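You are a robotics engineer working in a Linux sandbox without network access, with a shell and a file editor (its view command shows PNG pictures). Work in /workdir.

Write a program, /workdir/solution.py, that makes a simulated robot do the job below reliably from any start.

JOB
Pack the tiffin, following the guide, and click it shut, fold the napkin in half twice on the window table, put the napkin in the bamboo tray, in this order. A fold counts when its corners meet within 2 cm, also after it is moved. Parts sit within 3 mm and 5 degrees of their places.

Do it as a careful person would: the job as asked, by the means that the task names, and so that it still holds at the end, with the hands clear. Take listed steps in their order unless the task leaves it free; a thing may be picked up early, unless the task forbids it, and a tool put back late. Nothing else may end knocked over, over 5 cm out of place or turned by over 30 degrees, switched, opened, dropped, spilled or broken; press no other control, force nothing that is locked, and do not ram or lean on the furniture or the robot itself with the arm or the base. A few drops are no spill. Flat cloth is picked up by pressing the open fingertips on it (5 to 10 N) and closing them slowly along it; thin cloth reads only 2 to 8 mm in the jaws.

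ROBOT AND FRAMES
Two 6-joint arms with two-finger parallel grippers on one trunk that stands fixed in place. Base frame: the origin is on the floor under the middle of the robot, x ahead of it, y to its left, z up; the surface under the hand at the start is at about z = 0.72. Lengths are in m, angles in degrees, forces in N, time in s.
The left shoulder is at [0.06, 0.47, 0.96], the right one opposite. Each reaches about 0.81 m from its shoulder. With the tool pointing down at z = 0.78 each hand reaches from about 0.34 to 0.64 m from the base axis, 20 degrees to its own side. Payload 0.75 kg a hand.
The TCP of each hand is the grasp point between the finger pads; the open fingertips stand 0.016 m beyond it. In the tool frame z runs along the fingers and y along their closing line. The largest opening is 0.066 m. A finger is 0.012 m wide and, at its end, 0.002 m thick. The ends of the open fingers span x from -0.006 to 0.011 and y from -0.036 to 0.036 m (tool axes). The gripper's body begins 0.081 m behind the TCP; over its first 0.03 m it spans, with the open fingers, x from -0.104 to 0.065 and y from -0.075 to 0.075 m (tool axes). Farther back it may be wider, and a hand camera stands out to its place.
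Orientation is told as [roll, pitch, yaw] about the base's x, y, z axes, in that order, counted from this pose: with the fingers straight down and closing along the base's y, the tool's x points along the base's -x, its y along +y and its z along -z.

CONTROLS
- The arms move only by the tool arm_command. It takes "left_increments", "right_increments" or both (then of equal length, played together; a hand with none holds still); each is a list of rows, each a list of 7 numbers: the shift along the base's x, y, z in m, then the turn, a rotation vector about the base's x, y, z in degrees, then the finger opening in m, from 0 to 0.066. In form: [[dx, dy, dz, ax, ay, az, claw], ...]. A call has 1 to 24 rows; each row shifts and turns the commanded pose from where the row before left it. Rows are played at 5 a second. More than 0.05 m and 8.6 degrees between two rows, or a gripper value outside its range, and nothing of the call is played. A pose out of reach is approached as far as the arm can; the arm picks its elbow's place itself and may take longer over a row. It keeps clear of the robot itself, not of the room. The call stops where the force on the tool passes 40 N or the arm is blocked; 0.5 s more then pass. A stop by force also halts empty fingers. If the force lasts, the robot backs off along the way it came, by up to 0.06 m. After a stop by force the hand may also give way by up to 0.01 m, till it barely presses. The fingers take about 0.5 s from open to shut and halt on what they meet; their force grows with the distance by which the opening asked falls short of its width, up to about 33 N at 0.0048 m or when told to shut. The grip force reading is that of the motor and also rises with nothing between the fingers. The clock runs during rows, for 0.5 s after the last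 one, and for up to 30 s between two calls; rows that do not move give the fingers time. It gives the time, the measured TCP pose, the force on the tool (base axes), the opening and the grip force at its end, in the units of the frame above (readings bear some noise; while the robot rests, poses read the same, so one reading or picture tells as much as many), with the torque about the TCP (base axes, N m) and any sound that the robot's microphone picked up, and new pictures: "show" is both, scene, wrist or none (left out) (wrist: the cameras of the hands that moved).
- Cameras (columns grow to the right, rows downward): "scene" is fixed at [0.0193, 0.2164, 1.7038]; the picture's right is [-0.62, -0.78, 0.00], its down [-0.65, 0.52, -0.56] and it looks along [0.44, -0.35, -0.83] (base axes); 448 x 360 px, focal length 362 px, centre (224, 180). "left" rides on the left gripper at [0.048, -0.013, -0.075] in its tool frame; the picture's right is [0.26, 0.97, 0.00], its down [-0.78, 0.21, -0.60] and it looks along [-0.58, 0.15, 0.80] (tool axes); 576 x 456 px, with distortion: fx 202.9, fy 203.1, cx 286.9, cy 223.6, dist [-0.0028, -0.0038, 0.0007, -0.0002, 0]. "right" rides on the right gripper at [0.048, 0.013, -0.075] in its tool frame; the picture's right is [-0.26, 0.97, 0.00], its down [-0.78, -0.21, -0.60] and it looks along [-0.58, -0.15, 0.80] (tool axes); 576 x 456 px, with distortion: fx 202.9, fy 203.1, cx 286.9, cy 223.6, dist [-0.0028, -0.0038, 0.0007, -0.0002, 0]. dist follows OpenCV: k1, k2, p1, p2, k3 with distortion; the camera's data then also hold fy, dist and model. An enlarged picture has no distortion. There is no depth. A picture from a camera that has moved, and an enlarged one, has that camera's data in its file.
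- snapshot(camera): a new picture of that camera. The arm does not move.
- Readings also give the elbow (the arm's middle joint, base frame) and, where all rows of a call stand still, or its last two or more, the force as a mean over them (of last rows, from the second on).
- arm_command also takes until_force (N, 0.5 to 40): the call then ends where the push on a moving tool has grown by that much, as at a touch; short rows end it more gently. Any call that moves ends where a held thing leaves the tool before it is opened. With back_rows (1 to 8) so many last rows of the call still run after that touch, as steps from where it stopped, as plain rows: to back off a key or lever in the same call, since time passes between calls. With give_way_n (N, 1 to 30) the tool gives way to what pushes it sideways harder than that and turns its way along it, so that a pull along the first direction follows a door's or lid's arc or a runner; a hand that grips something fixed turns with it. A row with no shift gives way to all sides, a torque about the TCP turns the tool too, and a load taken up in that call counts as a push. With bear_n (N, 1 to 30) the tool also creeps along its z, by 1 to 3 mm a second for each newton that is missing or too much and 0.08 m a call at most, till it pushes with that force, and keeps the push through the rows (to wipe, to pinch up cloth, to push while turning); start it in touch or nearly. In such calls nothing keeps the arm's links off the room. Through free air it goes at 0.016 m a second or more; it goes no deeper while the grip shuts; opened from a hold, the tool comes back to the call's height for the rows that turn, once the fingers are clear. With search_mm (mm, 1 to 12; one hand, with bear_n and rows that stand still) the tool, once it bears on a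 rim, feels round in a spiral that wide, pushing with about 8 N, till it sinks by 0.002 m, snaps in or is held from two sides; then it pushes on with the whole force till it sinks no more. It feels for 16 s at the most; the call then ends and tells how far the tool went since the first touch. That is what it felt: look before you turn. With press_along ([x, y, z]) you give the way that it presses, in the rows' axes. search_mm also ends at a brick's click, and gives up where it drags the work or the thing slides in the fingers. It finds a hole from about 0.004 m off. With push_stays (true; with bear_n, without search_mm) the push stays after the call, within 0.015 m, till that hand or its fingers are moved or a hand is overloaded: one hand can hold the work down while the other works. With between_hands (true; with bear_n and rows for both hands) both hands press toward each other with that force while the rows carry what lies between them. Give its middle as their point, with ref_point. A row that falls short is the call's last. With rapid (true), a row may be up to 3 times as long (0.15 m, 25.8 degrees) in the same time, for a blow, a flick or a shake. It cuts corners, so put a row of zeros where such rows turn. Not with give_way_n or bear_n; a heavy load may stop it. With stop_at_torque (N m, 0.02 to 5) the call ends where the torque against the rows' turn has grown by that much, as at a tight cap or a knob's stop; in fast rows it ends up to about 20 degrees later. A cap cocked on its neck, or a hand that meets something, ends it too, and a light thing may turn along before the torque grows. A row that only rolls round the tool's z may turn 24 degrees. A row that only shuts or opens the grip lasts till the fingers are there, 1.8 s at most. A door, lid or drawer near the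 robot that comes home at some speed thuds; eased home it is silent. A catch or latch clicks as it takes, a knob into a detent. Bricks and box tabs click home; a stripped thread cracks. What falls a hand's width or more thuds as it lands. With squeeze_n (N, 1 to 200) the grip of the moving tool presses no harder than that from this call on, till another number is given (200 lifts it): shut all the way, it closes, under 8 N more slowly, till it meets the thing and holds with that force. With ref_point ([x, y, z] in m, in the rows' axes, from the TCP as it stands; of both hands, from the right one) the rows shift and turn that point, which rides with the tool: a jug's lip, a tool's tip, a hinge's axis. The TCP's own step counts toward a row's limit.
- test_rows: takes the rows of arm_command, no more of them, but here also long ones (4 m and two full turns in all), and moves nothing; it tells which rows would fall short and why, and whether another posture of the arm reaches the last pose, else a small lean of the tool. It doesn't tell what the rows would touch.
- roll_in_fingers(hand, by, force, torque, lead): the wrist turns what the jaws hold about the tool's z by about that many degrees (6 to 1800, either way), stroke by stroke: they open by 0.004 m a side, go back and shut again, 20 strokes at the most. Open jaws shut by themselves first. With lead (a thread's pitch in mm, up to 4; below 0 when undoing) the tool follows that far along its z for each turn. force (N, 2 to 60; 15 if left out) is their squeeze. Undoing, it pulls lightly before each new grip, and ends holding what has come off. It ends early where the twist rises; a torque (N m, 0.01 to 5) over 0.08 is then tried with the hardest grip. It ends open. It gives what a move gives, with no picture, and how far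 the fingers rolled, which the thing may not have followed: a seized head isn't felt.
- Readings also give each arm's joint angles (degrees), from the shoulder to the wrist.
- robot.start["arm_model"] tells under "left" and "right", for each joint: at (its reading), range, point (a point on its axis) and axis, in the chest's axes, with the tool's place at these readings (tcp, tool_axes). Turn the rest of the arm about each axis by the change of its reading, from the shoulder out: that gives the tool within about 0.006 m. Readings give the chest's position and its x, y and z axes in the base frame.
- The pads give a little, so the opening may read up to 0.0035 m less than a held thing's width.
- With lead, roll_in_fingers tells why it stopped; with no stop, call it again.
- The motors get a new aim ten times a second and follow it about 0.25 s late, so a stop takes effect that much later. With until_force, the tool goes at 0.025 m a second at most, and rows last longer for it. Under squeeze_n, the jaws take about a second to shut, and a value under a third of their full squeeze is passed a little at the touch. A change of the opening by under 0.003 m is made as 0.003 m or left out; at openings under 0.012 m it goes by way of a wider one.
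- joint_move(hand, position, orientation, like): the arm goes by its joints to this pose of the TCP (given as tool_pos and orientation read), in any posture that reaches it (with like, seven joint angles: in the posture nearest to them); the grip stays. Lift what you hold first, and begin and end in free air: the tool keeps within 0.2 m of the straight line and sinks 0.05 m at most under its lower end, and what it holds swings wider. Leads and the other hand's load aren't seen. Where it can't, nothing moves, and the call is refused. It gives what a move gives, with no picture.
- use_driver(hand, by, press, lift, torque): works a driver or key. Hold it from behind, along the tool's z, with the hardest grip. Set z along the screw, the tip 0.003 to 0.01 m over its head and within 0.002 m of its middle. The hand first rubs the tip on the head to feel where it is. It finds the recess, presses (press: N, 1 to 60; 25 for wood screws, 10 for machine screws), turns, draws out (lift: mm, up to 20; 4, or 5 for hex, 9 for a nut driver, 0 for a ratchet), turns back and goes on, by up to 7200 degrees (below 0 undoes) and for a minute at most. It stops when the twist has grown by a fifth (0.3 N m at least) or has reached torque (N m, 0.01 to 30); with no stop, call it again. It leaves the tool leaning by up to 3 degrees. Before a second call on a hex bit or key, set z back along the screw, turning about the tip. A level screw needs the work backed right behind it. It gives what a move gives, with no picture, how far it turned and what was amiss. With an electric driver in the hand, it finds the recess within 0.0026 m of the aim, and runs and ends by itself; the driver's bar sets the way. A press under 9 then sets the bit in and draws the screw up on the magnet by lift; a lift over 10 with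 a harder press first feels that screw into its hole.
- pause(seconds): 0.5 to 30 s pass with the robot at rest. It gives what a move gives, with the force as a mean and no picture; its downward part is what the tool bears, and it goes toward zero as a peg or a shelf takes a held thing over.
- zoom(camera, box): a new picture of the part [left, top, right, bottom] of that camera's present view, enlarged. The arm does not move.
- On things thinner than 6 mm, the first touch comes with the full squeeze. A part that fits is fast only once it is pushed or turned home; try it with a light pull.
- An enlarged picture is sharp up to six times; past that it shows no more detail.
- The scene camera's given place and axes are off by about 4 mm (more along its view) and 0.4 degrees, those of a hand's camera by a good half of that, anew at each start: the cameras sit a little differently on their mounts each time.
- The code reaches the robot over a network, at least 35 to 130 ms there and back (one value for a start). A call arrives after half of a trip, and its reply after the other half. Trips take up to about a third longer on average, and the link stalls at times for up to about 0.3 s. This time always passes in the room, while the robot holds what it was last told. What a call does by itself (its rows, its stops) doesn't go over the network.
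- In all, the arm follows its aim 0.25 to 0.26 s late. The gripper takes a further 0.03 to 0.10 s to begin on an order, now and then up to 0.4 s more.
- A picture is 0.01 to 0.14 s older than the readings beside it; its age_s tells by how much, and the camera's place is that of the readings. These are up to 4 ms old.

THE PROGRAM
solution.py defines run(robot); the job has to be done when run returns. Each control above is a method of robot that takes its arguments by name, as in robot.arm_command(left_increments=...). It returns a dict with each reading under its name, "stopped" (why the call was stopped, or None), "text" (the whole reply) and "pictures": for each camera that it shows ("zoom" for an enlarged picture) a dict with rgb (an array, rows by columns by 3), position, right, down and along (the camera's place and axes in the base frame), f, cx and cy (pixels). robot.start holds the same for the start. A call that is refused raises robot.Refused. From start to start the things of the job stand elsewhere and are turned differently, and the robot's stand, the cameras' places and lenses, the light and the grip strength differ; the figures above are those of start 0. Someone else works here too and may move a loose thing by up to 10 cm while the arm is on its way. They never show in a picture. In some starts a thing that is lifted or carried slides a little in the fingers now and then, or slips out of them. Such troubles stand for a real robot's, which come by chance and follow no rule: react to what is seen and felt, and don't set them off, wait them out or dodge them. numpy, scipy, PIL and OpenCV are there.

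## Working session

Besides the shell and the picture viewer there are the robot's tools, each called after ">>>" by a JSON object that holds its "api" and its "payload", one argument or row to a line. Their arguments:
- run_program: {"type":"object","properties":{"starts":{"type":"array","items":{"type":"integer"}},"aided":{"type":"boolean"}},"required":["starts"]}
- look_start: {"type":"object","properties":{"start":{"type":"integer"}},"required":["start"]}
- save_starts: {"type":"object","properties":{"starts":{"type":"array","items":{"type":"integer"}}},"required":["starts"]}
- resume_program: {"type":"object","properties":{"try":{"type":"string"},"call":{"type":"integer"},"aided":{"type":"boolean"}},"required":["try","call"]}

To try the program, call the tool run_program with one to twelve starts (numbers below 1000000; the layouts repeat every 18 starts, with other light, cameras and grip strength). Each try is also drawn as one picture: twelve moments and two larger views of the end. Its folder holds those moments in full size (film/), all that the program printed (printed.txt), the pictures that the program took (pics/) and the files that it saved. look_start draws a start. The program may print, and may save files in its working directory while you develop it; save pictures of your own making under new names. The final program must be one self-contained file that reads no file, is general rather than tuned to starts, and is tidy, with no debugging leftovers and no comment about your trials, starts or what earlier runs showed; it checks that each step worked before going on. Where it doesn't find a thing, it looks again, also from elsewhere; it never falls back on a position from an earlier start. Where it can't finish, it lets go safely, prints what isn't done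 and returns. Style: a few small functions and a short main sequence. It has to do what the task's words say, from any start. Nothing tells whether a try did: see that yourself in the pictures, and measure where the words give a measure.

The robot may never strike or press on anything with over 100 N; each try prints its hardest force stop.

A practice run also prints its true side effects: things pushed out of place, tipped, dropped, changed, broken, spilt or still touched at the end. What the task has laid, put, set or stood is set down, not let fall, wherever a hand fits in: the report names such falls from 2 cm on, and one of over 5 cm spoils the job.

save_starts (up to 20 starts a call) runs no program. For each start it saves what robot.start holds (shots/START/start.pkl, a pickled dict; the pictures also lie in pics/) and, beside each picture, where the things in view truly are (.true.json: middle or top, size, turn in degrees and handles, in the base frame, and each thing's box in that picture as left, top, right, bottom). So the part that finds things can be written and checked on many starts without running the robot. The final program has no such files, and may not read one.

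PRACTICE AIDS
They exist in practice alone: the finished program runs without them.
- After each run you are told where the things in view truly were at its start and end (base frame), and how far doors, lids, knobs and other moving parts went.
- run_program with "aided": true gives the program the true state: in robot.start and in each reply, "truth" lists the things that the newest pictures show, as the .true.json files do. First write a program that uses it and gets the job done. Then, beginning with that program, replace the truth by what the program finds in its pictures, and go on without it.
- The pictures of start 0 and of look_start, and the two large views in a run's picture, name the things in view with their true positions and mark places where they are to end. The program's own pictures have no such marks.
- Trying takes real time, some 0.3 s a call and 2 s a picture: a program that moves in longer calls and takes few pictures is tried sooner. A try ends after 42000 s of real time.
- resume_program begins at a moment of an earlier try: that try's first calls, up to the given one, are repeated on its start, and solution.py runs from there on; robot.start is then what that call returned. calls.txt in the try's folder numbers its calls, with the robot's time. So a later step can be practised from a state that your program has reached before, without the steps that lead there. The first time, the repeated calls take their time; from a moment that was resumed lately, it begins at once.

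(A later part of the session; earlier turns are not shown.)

View /workdir/v/a.png

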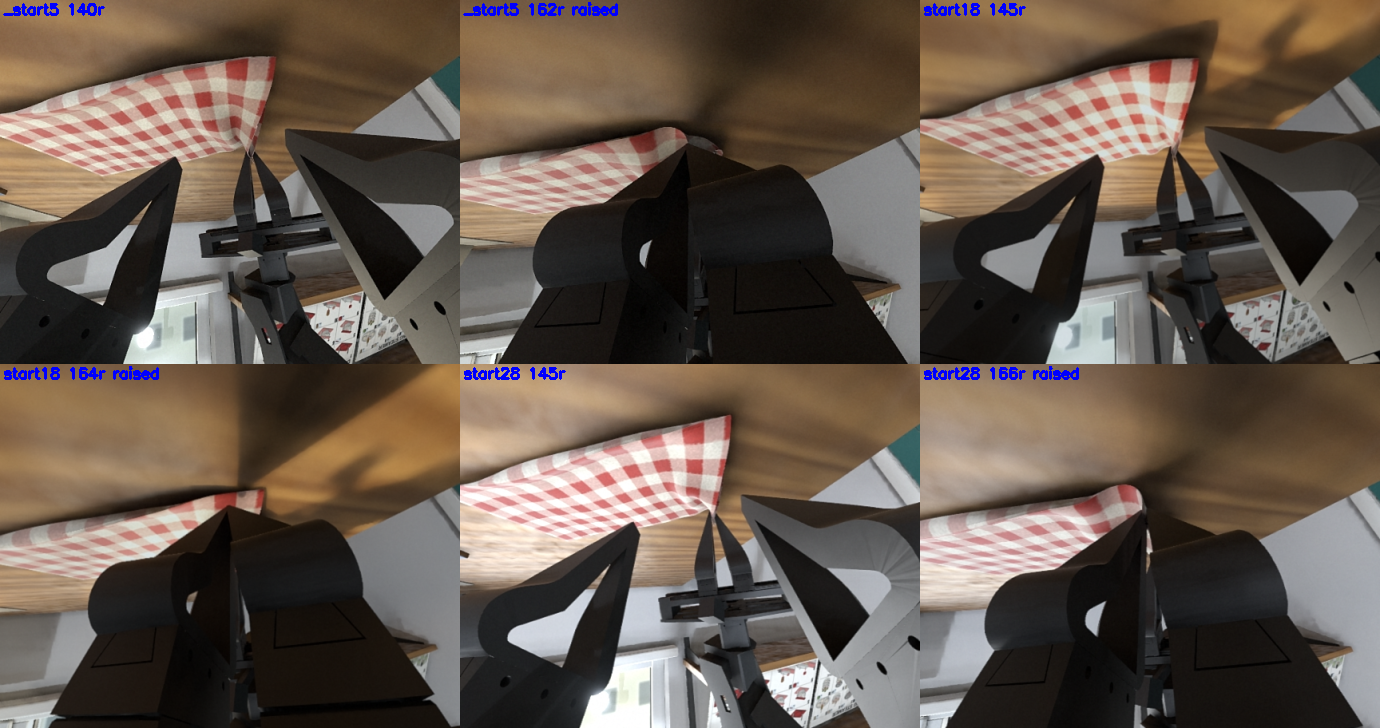

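```bash
cd /workdir && cat src/60_tiffin.py
```

```text
# ---------------------------------------------------------------- handling

# wall: how far from its middle a thing is pinched; level: the fingertips' height over its origin;
# widths: what the jaws read on it; squeeze: the force to hold it with; lean: the best lean of the hand;
# play: how far it may sit from where it was taken, in tool axes (three shifts and three turns).
Grip = namedtuple("Grip", "wall level openings widths squeeze lean play")
TIN_GRIP = Grip(0.055, -0.024, (0.024, 0.014), (0.001, 0.008), 200, 0, (0.01, 0.01, 0.002, 0.02, 0.02, 0.02))
GRIPS = {
    "red tin": TIN_GRIP, "green tin": TIN_GRIP,
    "lid": Grip(0, 0.009, (0.045,), (0.014, 0.030), 200, 0, (0.01, 0.001, 0.002, 0.01, 0.03, 0.01)),
    "roti": Grip(0, -0.001, (0.038, 0.030), (0.014, 0.027), 8, 0, (0.01, 0.001, 0.0003, 0.002, 0.005, 0.01)),
    "laddoo": Grip(0, -0.002, (0.054, 0.043), (0.028, 0.040), 8, 0.26, (0.01, 0.0005, 0.002, 0.01, 0.01, 0.01)),
}


def hand_points(opening):
    """Points on the fingers, the gripper's body and the cameras in tool axes, and the room that each needs."""
    fingers = [(0.004 + x * (0.006 + 0.3 * up), side * (opening / 2 + y * (0.002 + 0.3 * up)), 0.016 - up)
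               for up in np.arange(0, 0.08, 0.006) for x in (-1, 0, 1) for y in (0, 1) for side in (-1, 1)]
    body = [(x, y, z) for x in np.linspace(-0.104, 0.065, 9) for y in np.linspace(-0.075, 0.075, 7) for z in (-0.081, -0.11)]
    body += [(x, y, z) for x, z in ((0.065, -0.07), (0.035, -0.06), (-0.16, -0.13)) for y in (-0.02, 0.01, 0.04)]
    return np.array(fingers + body), np.r_[np.zeros(len(fingers)), np.full(len(body), 0.005)]


def room(bench, thing, pose, opening):
    """The least gap between the hand at a pose and all but this thing."""
    points, needs = hand_points(opening)
    points = pose[0] + points @ pose[1].T
    gaps = [other.distance(points) for other in bench.things if other is not thing and gap(other.pos, pose[0]) < 0.3]
    local, own = [(p - at(bench.board, TABLE_Z)) @ turn(bench.board[2] * UP) for p in (points, thing.pos)]
    foot = max(0.195, own[0] + 0.03)                                  # the guide leans back behind the board
    gaps += [0.87 * (foot + 0.55 * local[:, 2] - local[:, 0]), local[:, 2]]
    return (np.min(gaps, 0) - needs).min()


def away(rot):
    """The way by which a hand comes and goes: along its fingers, but steeper if they lean far."""
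    return unit(UP - rot[2, 1] * rot[:, 1] - rot[:, 2])


def feasible(bench, thing, pose, opening):
    """Whether the hand can come to a pose, touching nothing but with the very fingertips."""
    way = [(pose[0] + back * away(pose[1]), pose[1]) for back in (0, 0.02, 0.05, 0.09)]
    return (all(room(bench, thing, step, opening) > least for step, least in zip(way, (-0.004, 0, 0, 0)))
            and all(bench.arm.posture(*step, 0.02) is not None for step in way))


def inner_pose(food, point, yaw, tin):
    """The hand's orientation at a point in a tin: it leans clear of the wall."""
    outward, share = bearing(point - tin.pos), min(1.0, gap(point, tin.pos) / 0.022)
    if food.kind == "roti":
        return hand_pose(wrap(yaw, np.pi), 0.07 * share, outward)
    return hand_pose(outward, GRIPS[food.kind].lean * share, outward)


def plan_grasp(bench, thing, goal=None):
    """The best pose and opening to take a thing, or None; with a goal, such that it can be set down level there."""
    arm, grip, plans = bench.arm, GRIPS[thing.kind], []
    for tin in bench.things:
        if tin.kind.endswith("tin") and thing in bench.contents(tin):
            return *tip_pose(thing.pos + grip.level * UP, inner_pose(thing, thing.pos, thing.yaw, tin)), grip.openings[-1]
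    yaws = thing.yaw + np.arange(0, 2 * np.pi, np.pi if thing.kind == "roti" else np.pi / 10)
    leans = np.arange(0, 0.25 if goal is not None and thing.kind == "roti" else 0.95, 0.1)
    for yaw, wall, lean in product(yaws, {grip.wall, -grip.wall}, leans):
        tip = thing.pos + wall * heading(yaw + np.pi / 2) + grip.level * UP
        for side in (0,) if not lean else np.arange(4) * np.pi / 2 if thing.small and lean < 0.45 else (0, np.pi):
            pose, tilt = tip_pose(tip, hand_pose(yaw, lean, yaw + side)), gap(lean * heading(side), (grip.lean, 0))
            twist = abs(wrap(yaw - bearing(tip - arm.shoulder))) + 0.5 * abs(wrap(yaw - bearing(-arm.rot[:, 0])))
            plans += [(min(room(bench, thing, pose, opening), 0.006) + 0.15 * opening - 0.012 * tilt - 0.0006 * twist, pose, opening)
                      for opening in grip.openings]
    for _, (pos, rot), opening in sorted(plans, key=lambda plan: -plan[0]):
        arrives = goal is None or thing.small or arm.posture(pos + goal - thing.pos + 0.03 * UP, rot, 0.06) is not None
        if arrives and feasible(bench, thing, (pos, rot), opening):
            return pos, rot, opening
    return None


def travel(bench, pos, rot):
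    """Go up, across above everything, and down to a pose."""
    arm, height = bench.arm, max(thing.pos[2] + thing.shape.top for thing in bench.things) + 0.055
    if gap(arm.pos, pos) > 0.04 or np.linalg.norm(turn_between(arm.rot, rot)) > 0.3:
        if arm.tip[2] < height - 0.015:
            arm.move(*arm.reaching(at(arm.tip, height), arm.rot))
        arm.move(*arm.reaching(at(pos + rot @ TIP, max(height, (pos + rot @ TIP)[2])), rot))
    arm.move(pos, rot, within=0.002)


def look_down(bench, point, height, turned=0.0):
    """A view from the hand's camera, set right above a point."""
    arm, yaw = bench.arm, bearing(point - bench.arm.shoulder) + turned
    spot = arm.shoulder + limited(at(point + 0.005 * heading(yaw) - arm.shoulder, 0), 0.62)
    arm.opening = OPEN
    travel(bench, *arm.reaching(at(spot, height), hand_pose(yaw)))
    return look(arm)


def recover(bench, thing):
    """Look for a thing from above: round where it was, and then all over the board."""
    height = max(other.pos[2] + other.shape.top for other in bench.things) + 0.1
    views = [look_down(bench, thing.pos, height, turned) for turned in (0, 1.2)]
    sighting = bench.seek(thing, views, 0.2)
    if not sighting:
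        sighting = bench.seek(thing, views + survey_board(bench.arm, bench.board), 0.5)
    if not sighting:
        raise Trouble(f"the {thing.kind} is not to be found")
    bench.update(thing, sighting)


def inspect(bench, tin, *foods):
    """Look straight down on a tin, and see where it and these things in it are."""
    view = look_down(bench, tin.pos, tin.pos[2] + 0.055)
    for thing in (tin, *foods):
        if not bench.confirm(thing, view):
            recover(bench, thing)
    DEBUG("inspect", (tin, *foods))


class Hold:
    """A thing in the fingers, and where it sits in them."""

    def __init__(self, arm, thing):
        self.arm, self.thing, self.grip = arm, thing, GRIPS[thing.kind]
        self.pos, self.rot = (thing.pos - arm.pos) @ arm.rot, arm.rot.T @ thing.rot
        self.pos[1], self.upright = np.sign(self.pos[1]) * self.grip.wall, arm.rot

    def firm(self):
        return self.grip.widths[0] < self.arm.width < self.grip.widths[1]

    def check(self):
        if not self.firm():
            raise Mishap(f"the {self.thing.kind} is not in the fingers")

    def measure(self):
        """Look where it sits now; give the view, with the thing blotted out."""
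        self.check()
        view = look(self.arm)
        seen = Thing(self.thing.kind, view.from_tool(self.pos))
        seen.rot = view.tool @ self.rot
        if seen.fit([view], np.array(self.grip.play), view.tool).support > 0.2:
            self.pos = (seen.pos - view.tcp) @ view.tool
        DEBUG("held", self, seen)
        view.hide(np.vstack([seen.points(), seen.points() - (not seen.small) * seen.shape.height * UP]), 4)
        return view

    def pose(self, goal, rot):
        """The hand's pose, turned so, that brings the thing's foot to where it stands at goal."""
        return goal - rot @ self.pos + limited(self.thing.shape.height * at(rot @ self.rot @ UP, 0), 0.003), rot


def take(bench, thing, pos, rot, opening):
    """Go to a thing, see that it is still there, and lift it; tell whether it was."""
    arm, grip = bench.arm, GRIPS[thing.kind]
    arm.opening = opening
    for rise in (0.05, 0.0):
        planned, yaw = thing.pos, thing.yaw
        travel(bench, pos + (rise + thing.shape.top - grip.level + 0.012) * away(rot), rot)
        if not bench.confirm(thing, look(arm)):
            recover(bench, thing)
            return False
        spin = (thing.kind == "roti") * wrap(thing.yaw - yaw, np.pi)
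        if gap(thing.pos, planned) > 0.008 or abs(spin) > 0.15:
            return False
        pos, rot = thing.pos + turn(spin * UP) @ (pos - planned), turn(spin * UP) @ rot
    arm.move(pos + 0.012 * away(rot), rot, step=0.012, within=0.0015)
    arm.move(pos, rot, step=0.006, within=0.0012)
    arm.grip(0.0, squeeze_n=grip.squeeze)
    bench.hold = Hold(arm, thing)
    DEBUG("gripped", bench.hold, pos)
    arm.move(pos + 0.04 * away(rot), rot, step=0.012)
    bench.hold.check()
    return True


def set_down(bench, goal, rot, clear, opening, drop=-0.002, shake=0.0):
    """Lower the held thing from so far above its goal, shake it into its seat, open the fingers and draw them out."""
    arm, hold = bench.arm, bench.hold
    pos, rot = hold.pose(goal, rot)
    arm.move(pos + clear * UP, rot, step=0.012, within=0.001)
    arm.move(pos + max(drop, 0.003) * UP, rot, step=0.005, within=0.0008)
    if drop < 0.003:
        arm.move(pos + drop * UP, rot, step=0.003)
    if shake:
        arm.follow([(pos + drop * UP + shift, rot) for shift in [*ring(shake, 0, 10), shake * heading(0), 0, 0]])
    hold.check()
    DEBUG("down", hold, pos)
    bench.hold, hold.thing.pos, hold.thing.rot = None, goal, turn(bearing(rot @ hold.rot[:, 0]) * UP)
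    arm.grip(opening, 3)
    DEBUG("open", hold, pos)
    arm.follow([(pos + drop * UP + rise * away(rot), rot) for rise in (0.003, 0.006, 0.01, 0.015, 0.022, 0.032, 0.045, 0.06)])


def free_spots(bench, thing):
    """Places on the board in easy reach: first the near ones with room all round."""
    xs, ys = (np.linspace(-half, half, int(half / 0.01)) for half in BOARD_HALF - thing.shape.radius - 0.03)
    grid = on_board(bench.board, np.array([(x, y, BOARD_Z) for x in xs for y in ys]))
    spots = np.array([spot for spot in grid if 0.33 < gap(spot, bench.arm.shoulder) < (0.61 if thing.small else 0.53)])
    others = [other for other in bench.things if other is not thing and other not in bench.contents(thing)]
    roomy = np.minimum(np.min([other.distance(spots) for other in others], 0), thing.shape.radius + 0.07)
    return spots[np.argsort(0.05 * np.linalg.norm(spots - thing.pos, axis=1) - roomy)], others


def put_aside(bench):
    """Set the held thing down on a free part of the board, so that it stands level."""
    hold, shoulder = bench.hold, bench.arm.shoulder
    for spot in free_spots(bench, hold.thing)[0]:
        goal = spot + hold.thing.shape.height * UP
        rot = turn(hold.thing.small * wrap(bearing(goal - shoulder) - bearing(hold.thing.pos - shoulder)) * UP) @ hold.upright
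        rot = hand_pose(bearing(goal - shoulder)) if hold.thing.kind == "laddoo" else rot
        if feasible(bench, hold.thing, hold.pose(goal, rot), hold.grip.openings[0]):
            travel(bench, *hold.pose(goal + 0.03 * UP, rot))
            return set_down(bench, goal, rot, 0.012, hold.grip.openings[0])
    raise Trouble(f"there is no room to put down the {hold.thing.kind}")


def drag_stack(bench, tin, thing):
    """Pinch the top tin's rim and draw the stack away from a thing."""
    arm, (spots, others) = bench.arm, free_spots(bench, tin)
    for spot in spots:
        way = at(tin.pos, BOARD_Z) + np.linspace(0.1, 1, 10)[:, None] * at(spot - tin.pos, 0)
        if gap(spot, tin.pos) < 0.14 and gap(spot, thing.pos) > gap(tin.pos, thing.pos) + 0.03 and min(other.distance(way).min() for other in others) > TIN_RADIUS:
            break
    else:
        raise Trouble("there is no room to move the tiffin to")
    shift, arm.opening = at(spot - tin.pos, 0), 0.024
    pos, rot = tip_pose(tin.pos + 0.055 * unit(shift) - 0.012 * UP, hand_pose(wrap(bearing(shift) + np.pi / 2, np.pi)))
    travel(bench, pos + 0.025 * UP, rot)
    arm.move(pos, rot, step=0.008, within=0.002)
    arm.grip(0.0, squeeze_n=200)
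    arm.move(pos + shift, rot, step=0.005)
    arm.grip(0.024, 2)
    arm.move(arm.pos + 0.05 * UP, step=0.01)
    bench.update(tin, Thing(tin.kind, tin.pos + shift))
    inspect(bench, tin)


def fetch(bench, thing, goal, stack):
    """Get a thing into the fingers; where it is hard to get at, look again, and move it or the stack."""
    sure = False
    for _ in range(8):
        if bench.hold:
            return bench.hold
        if plan := plan_grasp(bench, thing, goal):
            take(bench, thing, *plan)
        elif not sure:
            recover(bench, thing)
        elif plan := plan_grasp(bench, thing):
            if take(bench, thing, *plan):
                put_aside(bench)
        elif stack.kind != "yellow tin" and gap(stack.pos, thing.pos) < 0.25:
            drag_stack(bench, stack, thing)
        else:
            break
        sure = not plan
    raise Mishap(f"the {thing.kind} cannot be taken")


def regain(bench):
    """After a mishap: go up, and if the held thing has got away, look for it."""
    arm, hold = bench.arm, bench.hold
    arm.grip(arm.opening, 2)
    below = arm.pos + arm.rot @ hold.pos if hold else None
    arm.move(*arm.reaching(arm.tip - 0.04 * arm.rot[:, 2], arm.rot))
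    if hold and not hold.firm():
        bench.hold, thing = None, hold.thing
        thing.pos = at(below, BOARD_Z + thing.shape.height)
        recover(bench, thing)


def persist(step, bench, thing, *place):
    """Repeat a step till it is seen to have worked."""
    for _ in range(6):
        try:
            if step(bench, thing, *place):
                return
        except Mishap as mishap:
            print(f"{thing.kind}: {mishap}; trying again")
            regain(bench)
    raise Trouble(f"the {thing.kind} is not in its place")


# ---------------------------------------------------------------- the tiffin

# Per piece: its place in the tin, in the board's axes, and how high over its middle the fingertips have to stay.
ROTI_SLOTS = [(0, 0.024, -0.005), (0, -0.024, -0.005), (0, 0, 0.01)]
LADDOO_SLOTS = [(0.0195 * x, 0.0195 * y, 0.001) for x, y in ((1, -1), (-1, 1), (1, 1), (-1, -1))]


def seat(tier, base):
    """Where a tin or the lid sits on the tin below it."""
    return base.pos + (tier.shape.height - NESTING) * UP


def press_home(bench, tier):
    """Press on the middle of a tin's floor, or on the lid's knob; tell whether it is heard to catch."""
    arm, outward = bench.arm, unit(at(tier.pos - bench.arm.shoulder, 0))
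    level = tier.pos[2] + (tier.shape.top if tier.kind == "lid" else FLOOR - tier.shape.height)
    down = -UP - 0.25 * outward                 # the soft arm would slide outward under a push straight down
    arm.opening = 0.008
    pos, rot = arm.reaching(at(tier.pos, level), hand_pose(bearing(outward)))
    travel(bench, pos + 0.006 * UP, rot)
    for force in (8, 16, 23, 30):
        reply = play({arm: [[0] * 6 + [arm.opening]] * 7}, bear_n=force, press_along=list(unit(down)))
        DEBUG("press", force, pos)
        if "heard: snap" in reply["text"]:
            break
    for _ in range(6):
        if arm.pos[2] < pos[2] + 0.02:
            play({arm: [[*(-0.008 * down), 0, 0, 0, arm.opening]] * 4})
    return "heard: snap" in reply["text"]


def stack(bench, tier, base):
    """Set a tin or the lid on the top tin and press it home."""
    hold = fetch(bench, tier, seat(tier, base), base)
    rot = hand_pose(bearing(base.pos - bench.arm.shoulder))
    aside = rot @ ([0.02, -0.14, 0.06] if hold.pos[1] >= 0 else [0, 0.12, 0.06])     # from here the base is in sight
    travel(bench, *bench.arm.reaching(hold.pose(seat(tier, base) - aside, rot)[0] + rot @ TIP, rot))
    if not bench.confirm(base, hold.measure()):
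        put_aside(bench)
        recover(bench, base)
        return False
    bench.arm.move(*hold.pose(seat(tier, base) + 0.035 * UP, hold.upright))
    hold.measure()
    set_down(bench, seat(tier, base), hold.upright, 0.012, hold.grip.openings[-1], shake=0.003)
    inspect(bench, tier)
    if gap(tier.pos, base.pos) > 0.006 or not press_home(bench, tier):
        return False
    bench.things = [thing for thing in bench.things if thing is tier or gap(thing.pos, tier.pos) > 0.05]
    return True


def pack(bench, food, tin, slot):
    """Lay a roti or a laddoo at its place in a tin."""
    offset, yaw = turn(bench.board[2] * UP) @ at(slot, food.shape.height + FLOOR - tin.shape.height), bench.board[2]
    hold = fetch(bench, food, tin.pos + offset, tin)
    rot, planned = inner_pose(food, tin.pos + offset, yaw, tin), tin.pos
    travel(bench, *hold.pose(tin.pos + 0.055 * UP, rot))
    if not bench.confirm(tin, hold.measure()):
        put_aside(bench)
        recover(bench, tin)
    if not bench.hold or gap(tin.pos, planned) > 0.008:
        return False
    drop = np.clip(slot[2] + TIP[2] - hold.pos[2], 0, 0.015)
    set_down(bench, tin.pos + offset, rot, food.shape.height + food.shape.top, hold.grip.openings[-1], drop)
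    inspect(bench, tin, food)
    food.tries += 1
    return gap(food.pos, tin.pos + offset) < (0.003 if food.tries < 3 and any(slot[:2]) else 0.012)


def next_food(bench, kind, tin):
    """The nearest loose piece that is easy to take."""
    loose = sorted(set(bench.all(kind)) - set(bench.contents(tin)), key=lambda food: gap(food.pos, bench.arm.shoulder))
    return next((food for food in loose if plan_grasp(bench, food, tin.pos)), loose[0])


def pack_tiffin(bench):
    """Follow the guide: the red tin, three rotis, the green tin, four laddoos, the lid."""
    (yellow,), (red,), (green,), (lid,) = map(bench.all, ("yellow tin", "red tin", "green tin", "lid"))
    inspect(bench, yellow)
    for tin, base, kind, slots in ((red, yellow, "roti", ROTI_SLOTS), (green, red, "laddoo", LADDOO_SLOTS)):
        persist(stack, bench, tin, base)
        for slot in slots:
            persist(pack, bench, next_food(bench, kind, tin), tin, slot)
    persist(stack, bench, lid, green)
```

```bash
cd /workdir && cp src/70_napkin.py old/70_napkin_I.py && python3 - <<'EOF'
s=open('src/70_napkin.py').read()
def rep(a,b,n=1):
    global s
    assert s.count(a)>=1,a
    s=s.replace(a,b)
rep("SHORT, WIDE = 0.022, -0.002 ","SHORT, WIDE = 0.022, 0.003 ")
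rep('''def even_out(arms, push):
    """Rock pressed hands to feel where they stand lowest, on both fingertips, and leave them so."""''','''def even_out(arms, push, tilt):
    """Rock pressed hands to feel where they stand lowest, on both fingertips, and leave them so or tilted from there."""''')
rep("-0.04, 0.04)\n    for _ in range(3):","-0.04, 0.04) + tilt\n    for _ in range(3):")
rep('''def press_on(poses, push=PRESS, level=True):
    """Set the open fingertips on the cloth at these poses; level ones press alike."""''','''def press_on(poses, push=PRESS, tilt=0.0):
    """Set the open fingertips on the cloth at these poses and, unless tilt is None, level them."""''')
rep("    if level:\n        even_out(poses, push)","    if tilt is not None:\n        even_out(poses, push, tilt)")
rep("LIGHT_PRESS, level=False)","LIGHT_PRESS, tilt=None)")
a=s.index("    for _ in range(3):\n        spot = beside(corner, lies, 0.045"); b=s.index("def pinch_corner")
s=s[:a]+'''    for slack in (-0.002, 0.005, 0.007):
        spot = beside(corner, lies, 0.045, 0.055)
        shift = beside(goal, way, 0.045, 0.055) - spot
        slide_napkin(arm, tip_pose(spot, hand_pose(lies + np.pi)), shift + slack * np.sign(shift @ out) * out, way - lies)
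        arm.move(*tip_pose(goal + 0.075 * UP, hand_pose(slant)))
        corner, lies = find_corner(look(arm), goal, way, -1)
        DEBUG("slid", corner - goal)
        if -0.003 < (corner - goal) @ out < 0.008:
            return corner, way
    raise Mishap("the napkin does not slide to the table's edge")


'''+s[b:]
a=s.index("def pinch_edge"); b=s.index("def hem_poses")
s=s[:a]+'''def pinch_edge(arm, rot, edge, inward, depth=0.025):
    """Stand an edge up in the jaws: one fingertip holds the cloth this deep inside while the other scoops; tell whether it is held."""
    arm.opening = 0.034
    press_on({arm: tip_pose(edge + (depth - arm.opening / 2) * inward, rot)}, tilt=0.025 * rot[:, 1] @ inward)
    widths = [*np.arange(0.03, 0.0105, -0.004), 0, 0]
    play({arm: [[*0.0025 * inward, 0, 0, 0, width] for width in widths] + [[0] * 7] * 2}, **PRESS)
    arm.opening = 0.0
    lift_off([arm], 0.01)
    DEBUG("raised", arm)
    return arm.width > 0.0005


def pinch_hem(arm, rot, spot, way):
    """Pinch the hem near this point, found by sight."""
    ahead = heading(way)
    for depth in (0.025, 0.029, 0.037):
        arm.opening = OPEN
        arm.move(*arm.reaching(spot + 0.035 * ahead + 0.06 * UP, rot))
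        shift = hem(look(arm), beside(spot, way, 0, -0.014), -ahead)
        DEBUG("end", shift)
        if pinch_edge(arm, rot, spot - shift * ahead, ahead, depth):
            return
        arm.move(arm.pos + 0.03 * UP)
    raise Mishap("the napkin's hem is not in the fingers")


'''+s[b:]
rep('''    DEBUG("folded", far, way)
''','''    left.opening = OPEN
    left.move(*left.reaching(far + 0.075 * UP, hand_pose(way + np.pi / 2)))
    DEBUG("folded", far, way, find_corner(look(left), far, way, 1)[0])
    return beside(far, way, -NAPKIN / 4, NAPKIN / 4), way + np.pi / 2
''')
rep('''                second_fold(left, right, box, near)
                guess, angle = beside(left.tip, SECOND_WAY, -0.03, 0.05), SECOND_WAY + np.pi / 2
''','''                guess, angle = second_fold(left, right, box, near)
''')
rep("END_IN, APART, SET_Z, BACK, LOOK_LEAN = 0.008, (-0.27","APART, SET_Z, BACK, LOOK_LEAN = (-0.27")
a=s.index("def put_napkin"); b=s.index("def folds")
s=s[:a]+'''def put_napkin(bench, box, tray):
    """Pinch the folded napkin by its last crease and draw it over the rim into the tray."""
    arm, ahead = bench.arm, box.angle + np.pi / 2
    arm.opening = OPEN
    pos, rot = hover({arm: tip_pose(box.middle + box.sides[1] / 2 * box.axes[1], hand_pose(ahead + np.pi / 2))}, box)[arm]
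    if not pinch_edge(arm, rot, pos + rot @ TIP, -box.axes[1]):
        raise Mishap("the napkin's crease is not in the fingers")
    holds = {arm: (np.zeros(3), leaning(0.15, 0) @ rot)}
    carry(holds, ahead, [(at(arm.tip + 0.01 * heading(ahead), TABLE_Z + 0.02), 0, 0.2)])
    for stretch in INTO_TRAY:
        inward = wrap(tray.yaw, np.pi / 2) - np.pi / 2
        settle(carry(holds, ahead, [(at(tray.pos + along * heading(inward), z), wrap(inward - ahead), 0.2) for along, z in stretch], 0.01), 0.004)
        DEBUG("entry", tray, look(arm))
    slip_out([arm], inward)
    arm.move(arm.pos + 0.1 * UP)
    DEBUG("left", inward)


'''+s[b:]
rep("    put_napkin(right, box, tray)","    put_napkin(bench, box, tray)")
rep("Box = namedtuple","INTO_TRAY = (((-0.135, 0.765),), ((-0.075, 0.767),), ((0.015, 0.758), (0.04, 0.742)))\nBox = namedtuple")
open('src/70_napkin.py','w').write(s)
h=open('t_h.py').read()
h=h.replace("""        if tag=='folded': cam(L,tag); return print('\\n  F2',four(a[1]),'MAX',mx(),'t=%.0f'%L.reply['t'])""",
"""        if tag=='folded': cam(L,tag); return print('\\n  F2',four(a[1]),'MAX',mx(),'seen',m([(a[2]-a[0])@heading(a[1]+x) for x in(0,np.pi/2)]))
        if tag=='raised': cam(R,tag); return p('w%.1f'%(R.width*1e3),*([four(-np.pi/2)] if d.stage==3 else []))
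        if tag=='entry':
            t=mine(d,d.true('bamboo tray')[0]['centre']); return gap(t,a[0].pos)>.01 and p('TRAYMOVED',m(t-a[0].pos))""")
h=h.replace("print('TRAY MAX',mx(),","print('TRAY',four(-np.pi/2),'MAX',mx(),")
h=h.replace("p('turned',mx())","p('turned',four(-np.pi/2))")
h=h.replace("if tag=='survey': return p('box',m(a[0].middle[:2]),m(a[0].sides),round(np.degrees(a[0].angle)))","if tag=='survey': return p('box',*([m(a[0].middle[:2]),round(np.degrees(a[0].angle))] if d.stage!=2 else []),m(a[0].sides))")
h=h.replace("p('slid',m(a[0][:2]),pairs(D(-87)))","p('slid',m(a[0][:2]))").replace("return p('face %.1f'%(L.width*1e3),pairs(D(-87)))","return p('face %.1f'%(L.width*1e3))").replace("p('back %.0f'%np.degrees(a[1]),pairs(a[1]))","p('back',pairs(a[1]))")
h=h.replace("c=corners(d); B=np.array([heading(way),heading(way+np.pi/2),UP]); a,b=getattr(d,'order',([0,3],[1,2])); return m((c[a+b]-c[b].mean(0))@B.T)","c=corners(d); B=np.array([heading(way),heading(way+np.pi/2),UP]); a,b=getattr(d,'order',([0,3],[1,2])); return m((c[a]-c[b].mean(0))@B.T)")
h=h.replace("four(-np.pi/2)","four(np.pi/2)")
open('t_h.py','w').write(h)
EOF
cat t_common.py t_h.py t55.py > t.py; ./build.sh t.py; DRY=1 python3 dry.py 10 | grep -v "hands [012] " | cut -c1-200 | tail -30
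```

```text
survey [410,100,720] [400,70,720] 0
survey [428,16,720] [417,10,720] -160
face l [398,303,722] q[ -2  45 120  81  58 -73] l57 r [309,-330,951] q[ 29 -10 120   0  71  57] l0 
back l [401,164,740] q[ 39  34 105  11  29  60] l13 r [454,-46,835] q[ 46  51  48   4  76 -45] l5 
  [near! call 74 hands 14 trunk 14 table 46]
  [near! call 75 hands 14 trunk 14 table 46]
  [near! call 76 hands 14 trunk 14 table 46]
  [near! call 77 hands 14 trunk 14 table 46]
  [near! call 78 hands 14 trunk 9 table 34]
  [near! call 79 hands 14 trunk 9 table 31]
  [near! call 80 hands 14 trunk 10 table 31]
  [near! call 81 hands 14 trunk 9 table 33]
  [near! call 82 hands 15 trunk 9 table 32]
  [near! call 83 hands 14 trunk 11 table 32]
  [near! call 84 hands 14 trunk 20 table 32]
  [near! call 85 hands 15 trunk 24 table 40]
  [near! call 86 hands 16 trunk 27 table 47]
far l [389,223,820] q[33 35 85  6 78 54] l19 r [305,193,831] q[ 73  59  43 -15  43  65] l37 
set l [419,156,727] q[39 63 50  4 92 62] l25 r [334,124,731] q[ 68  57  67 -22  23  70] l35 
up l [433,120,755] q[40 64 43  7 93 62] l20 r [346,89,763] q[ 65  48  78 -21  20  66] l35 
folded l [442,132,808] q[41 39 77  0 62 62] l1 r [335,10,824] q[ 62  29 100 -19  16  63] l35 
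survey [353,177,720] [400,45,720] 21
survey [380,0,720] [380,0,720] 180
dry ok 267.8000000000001 156
```

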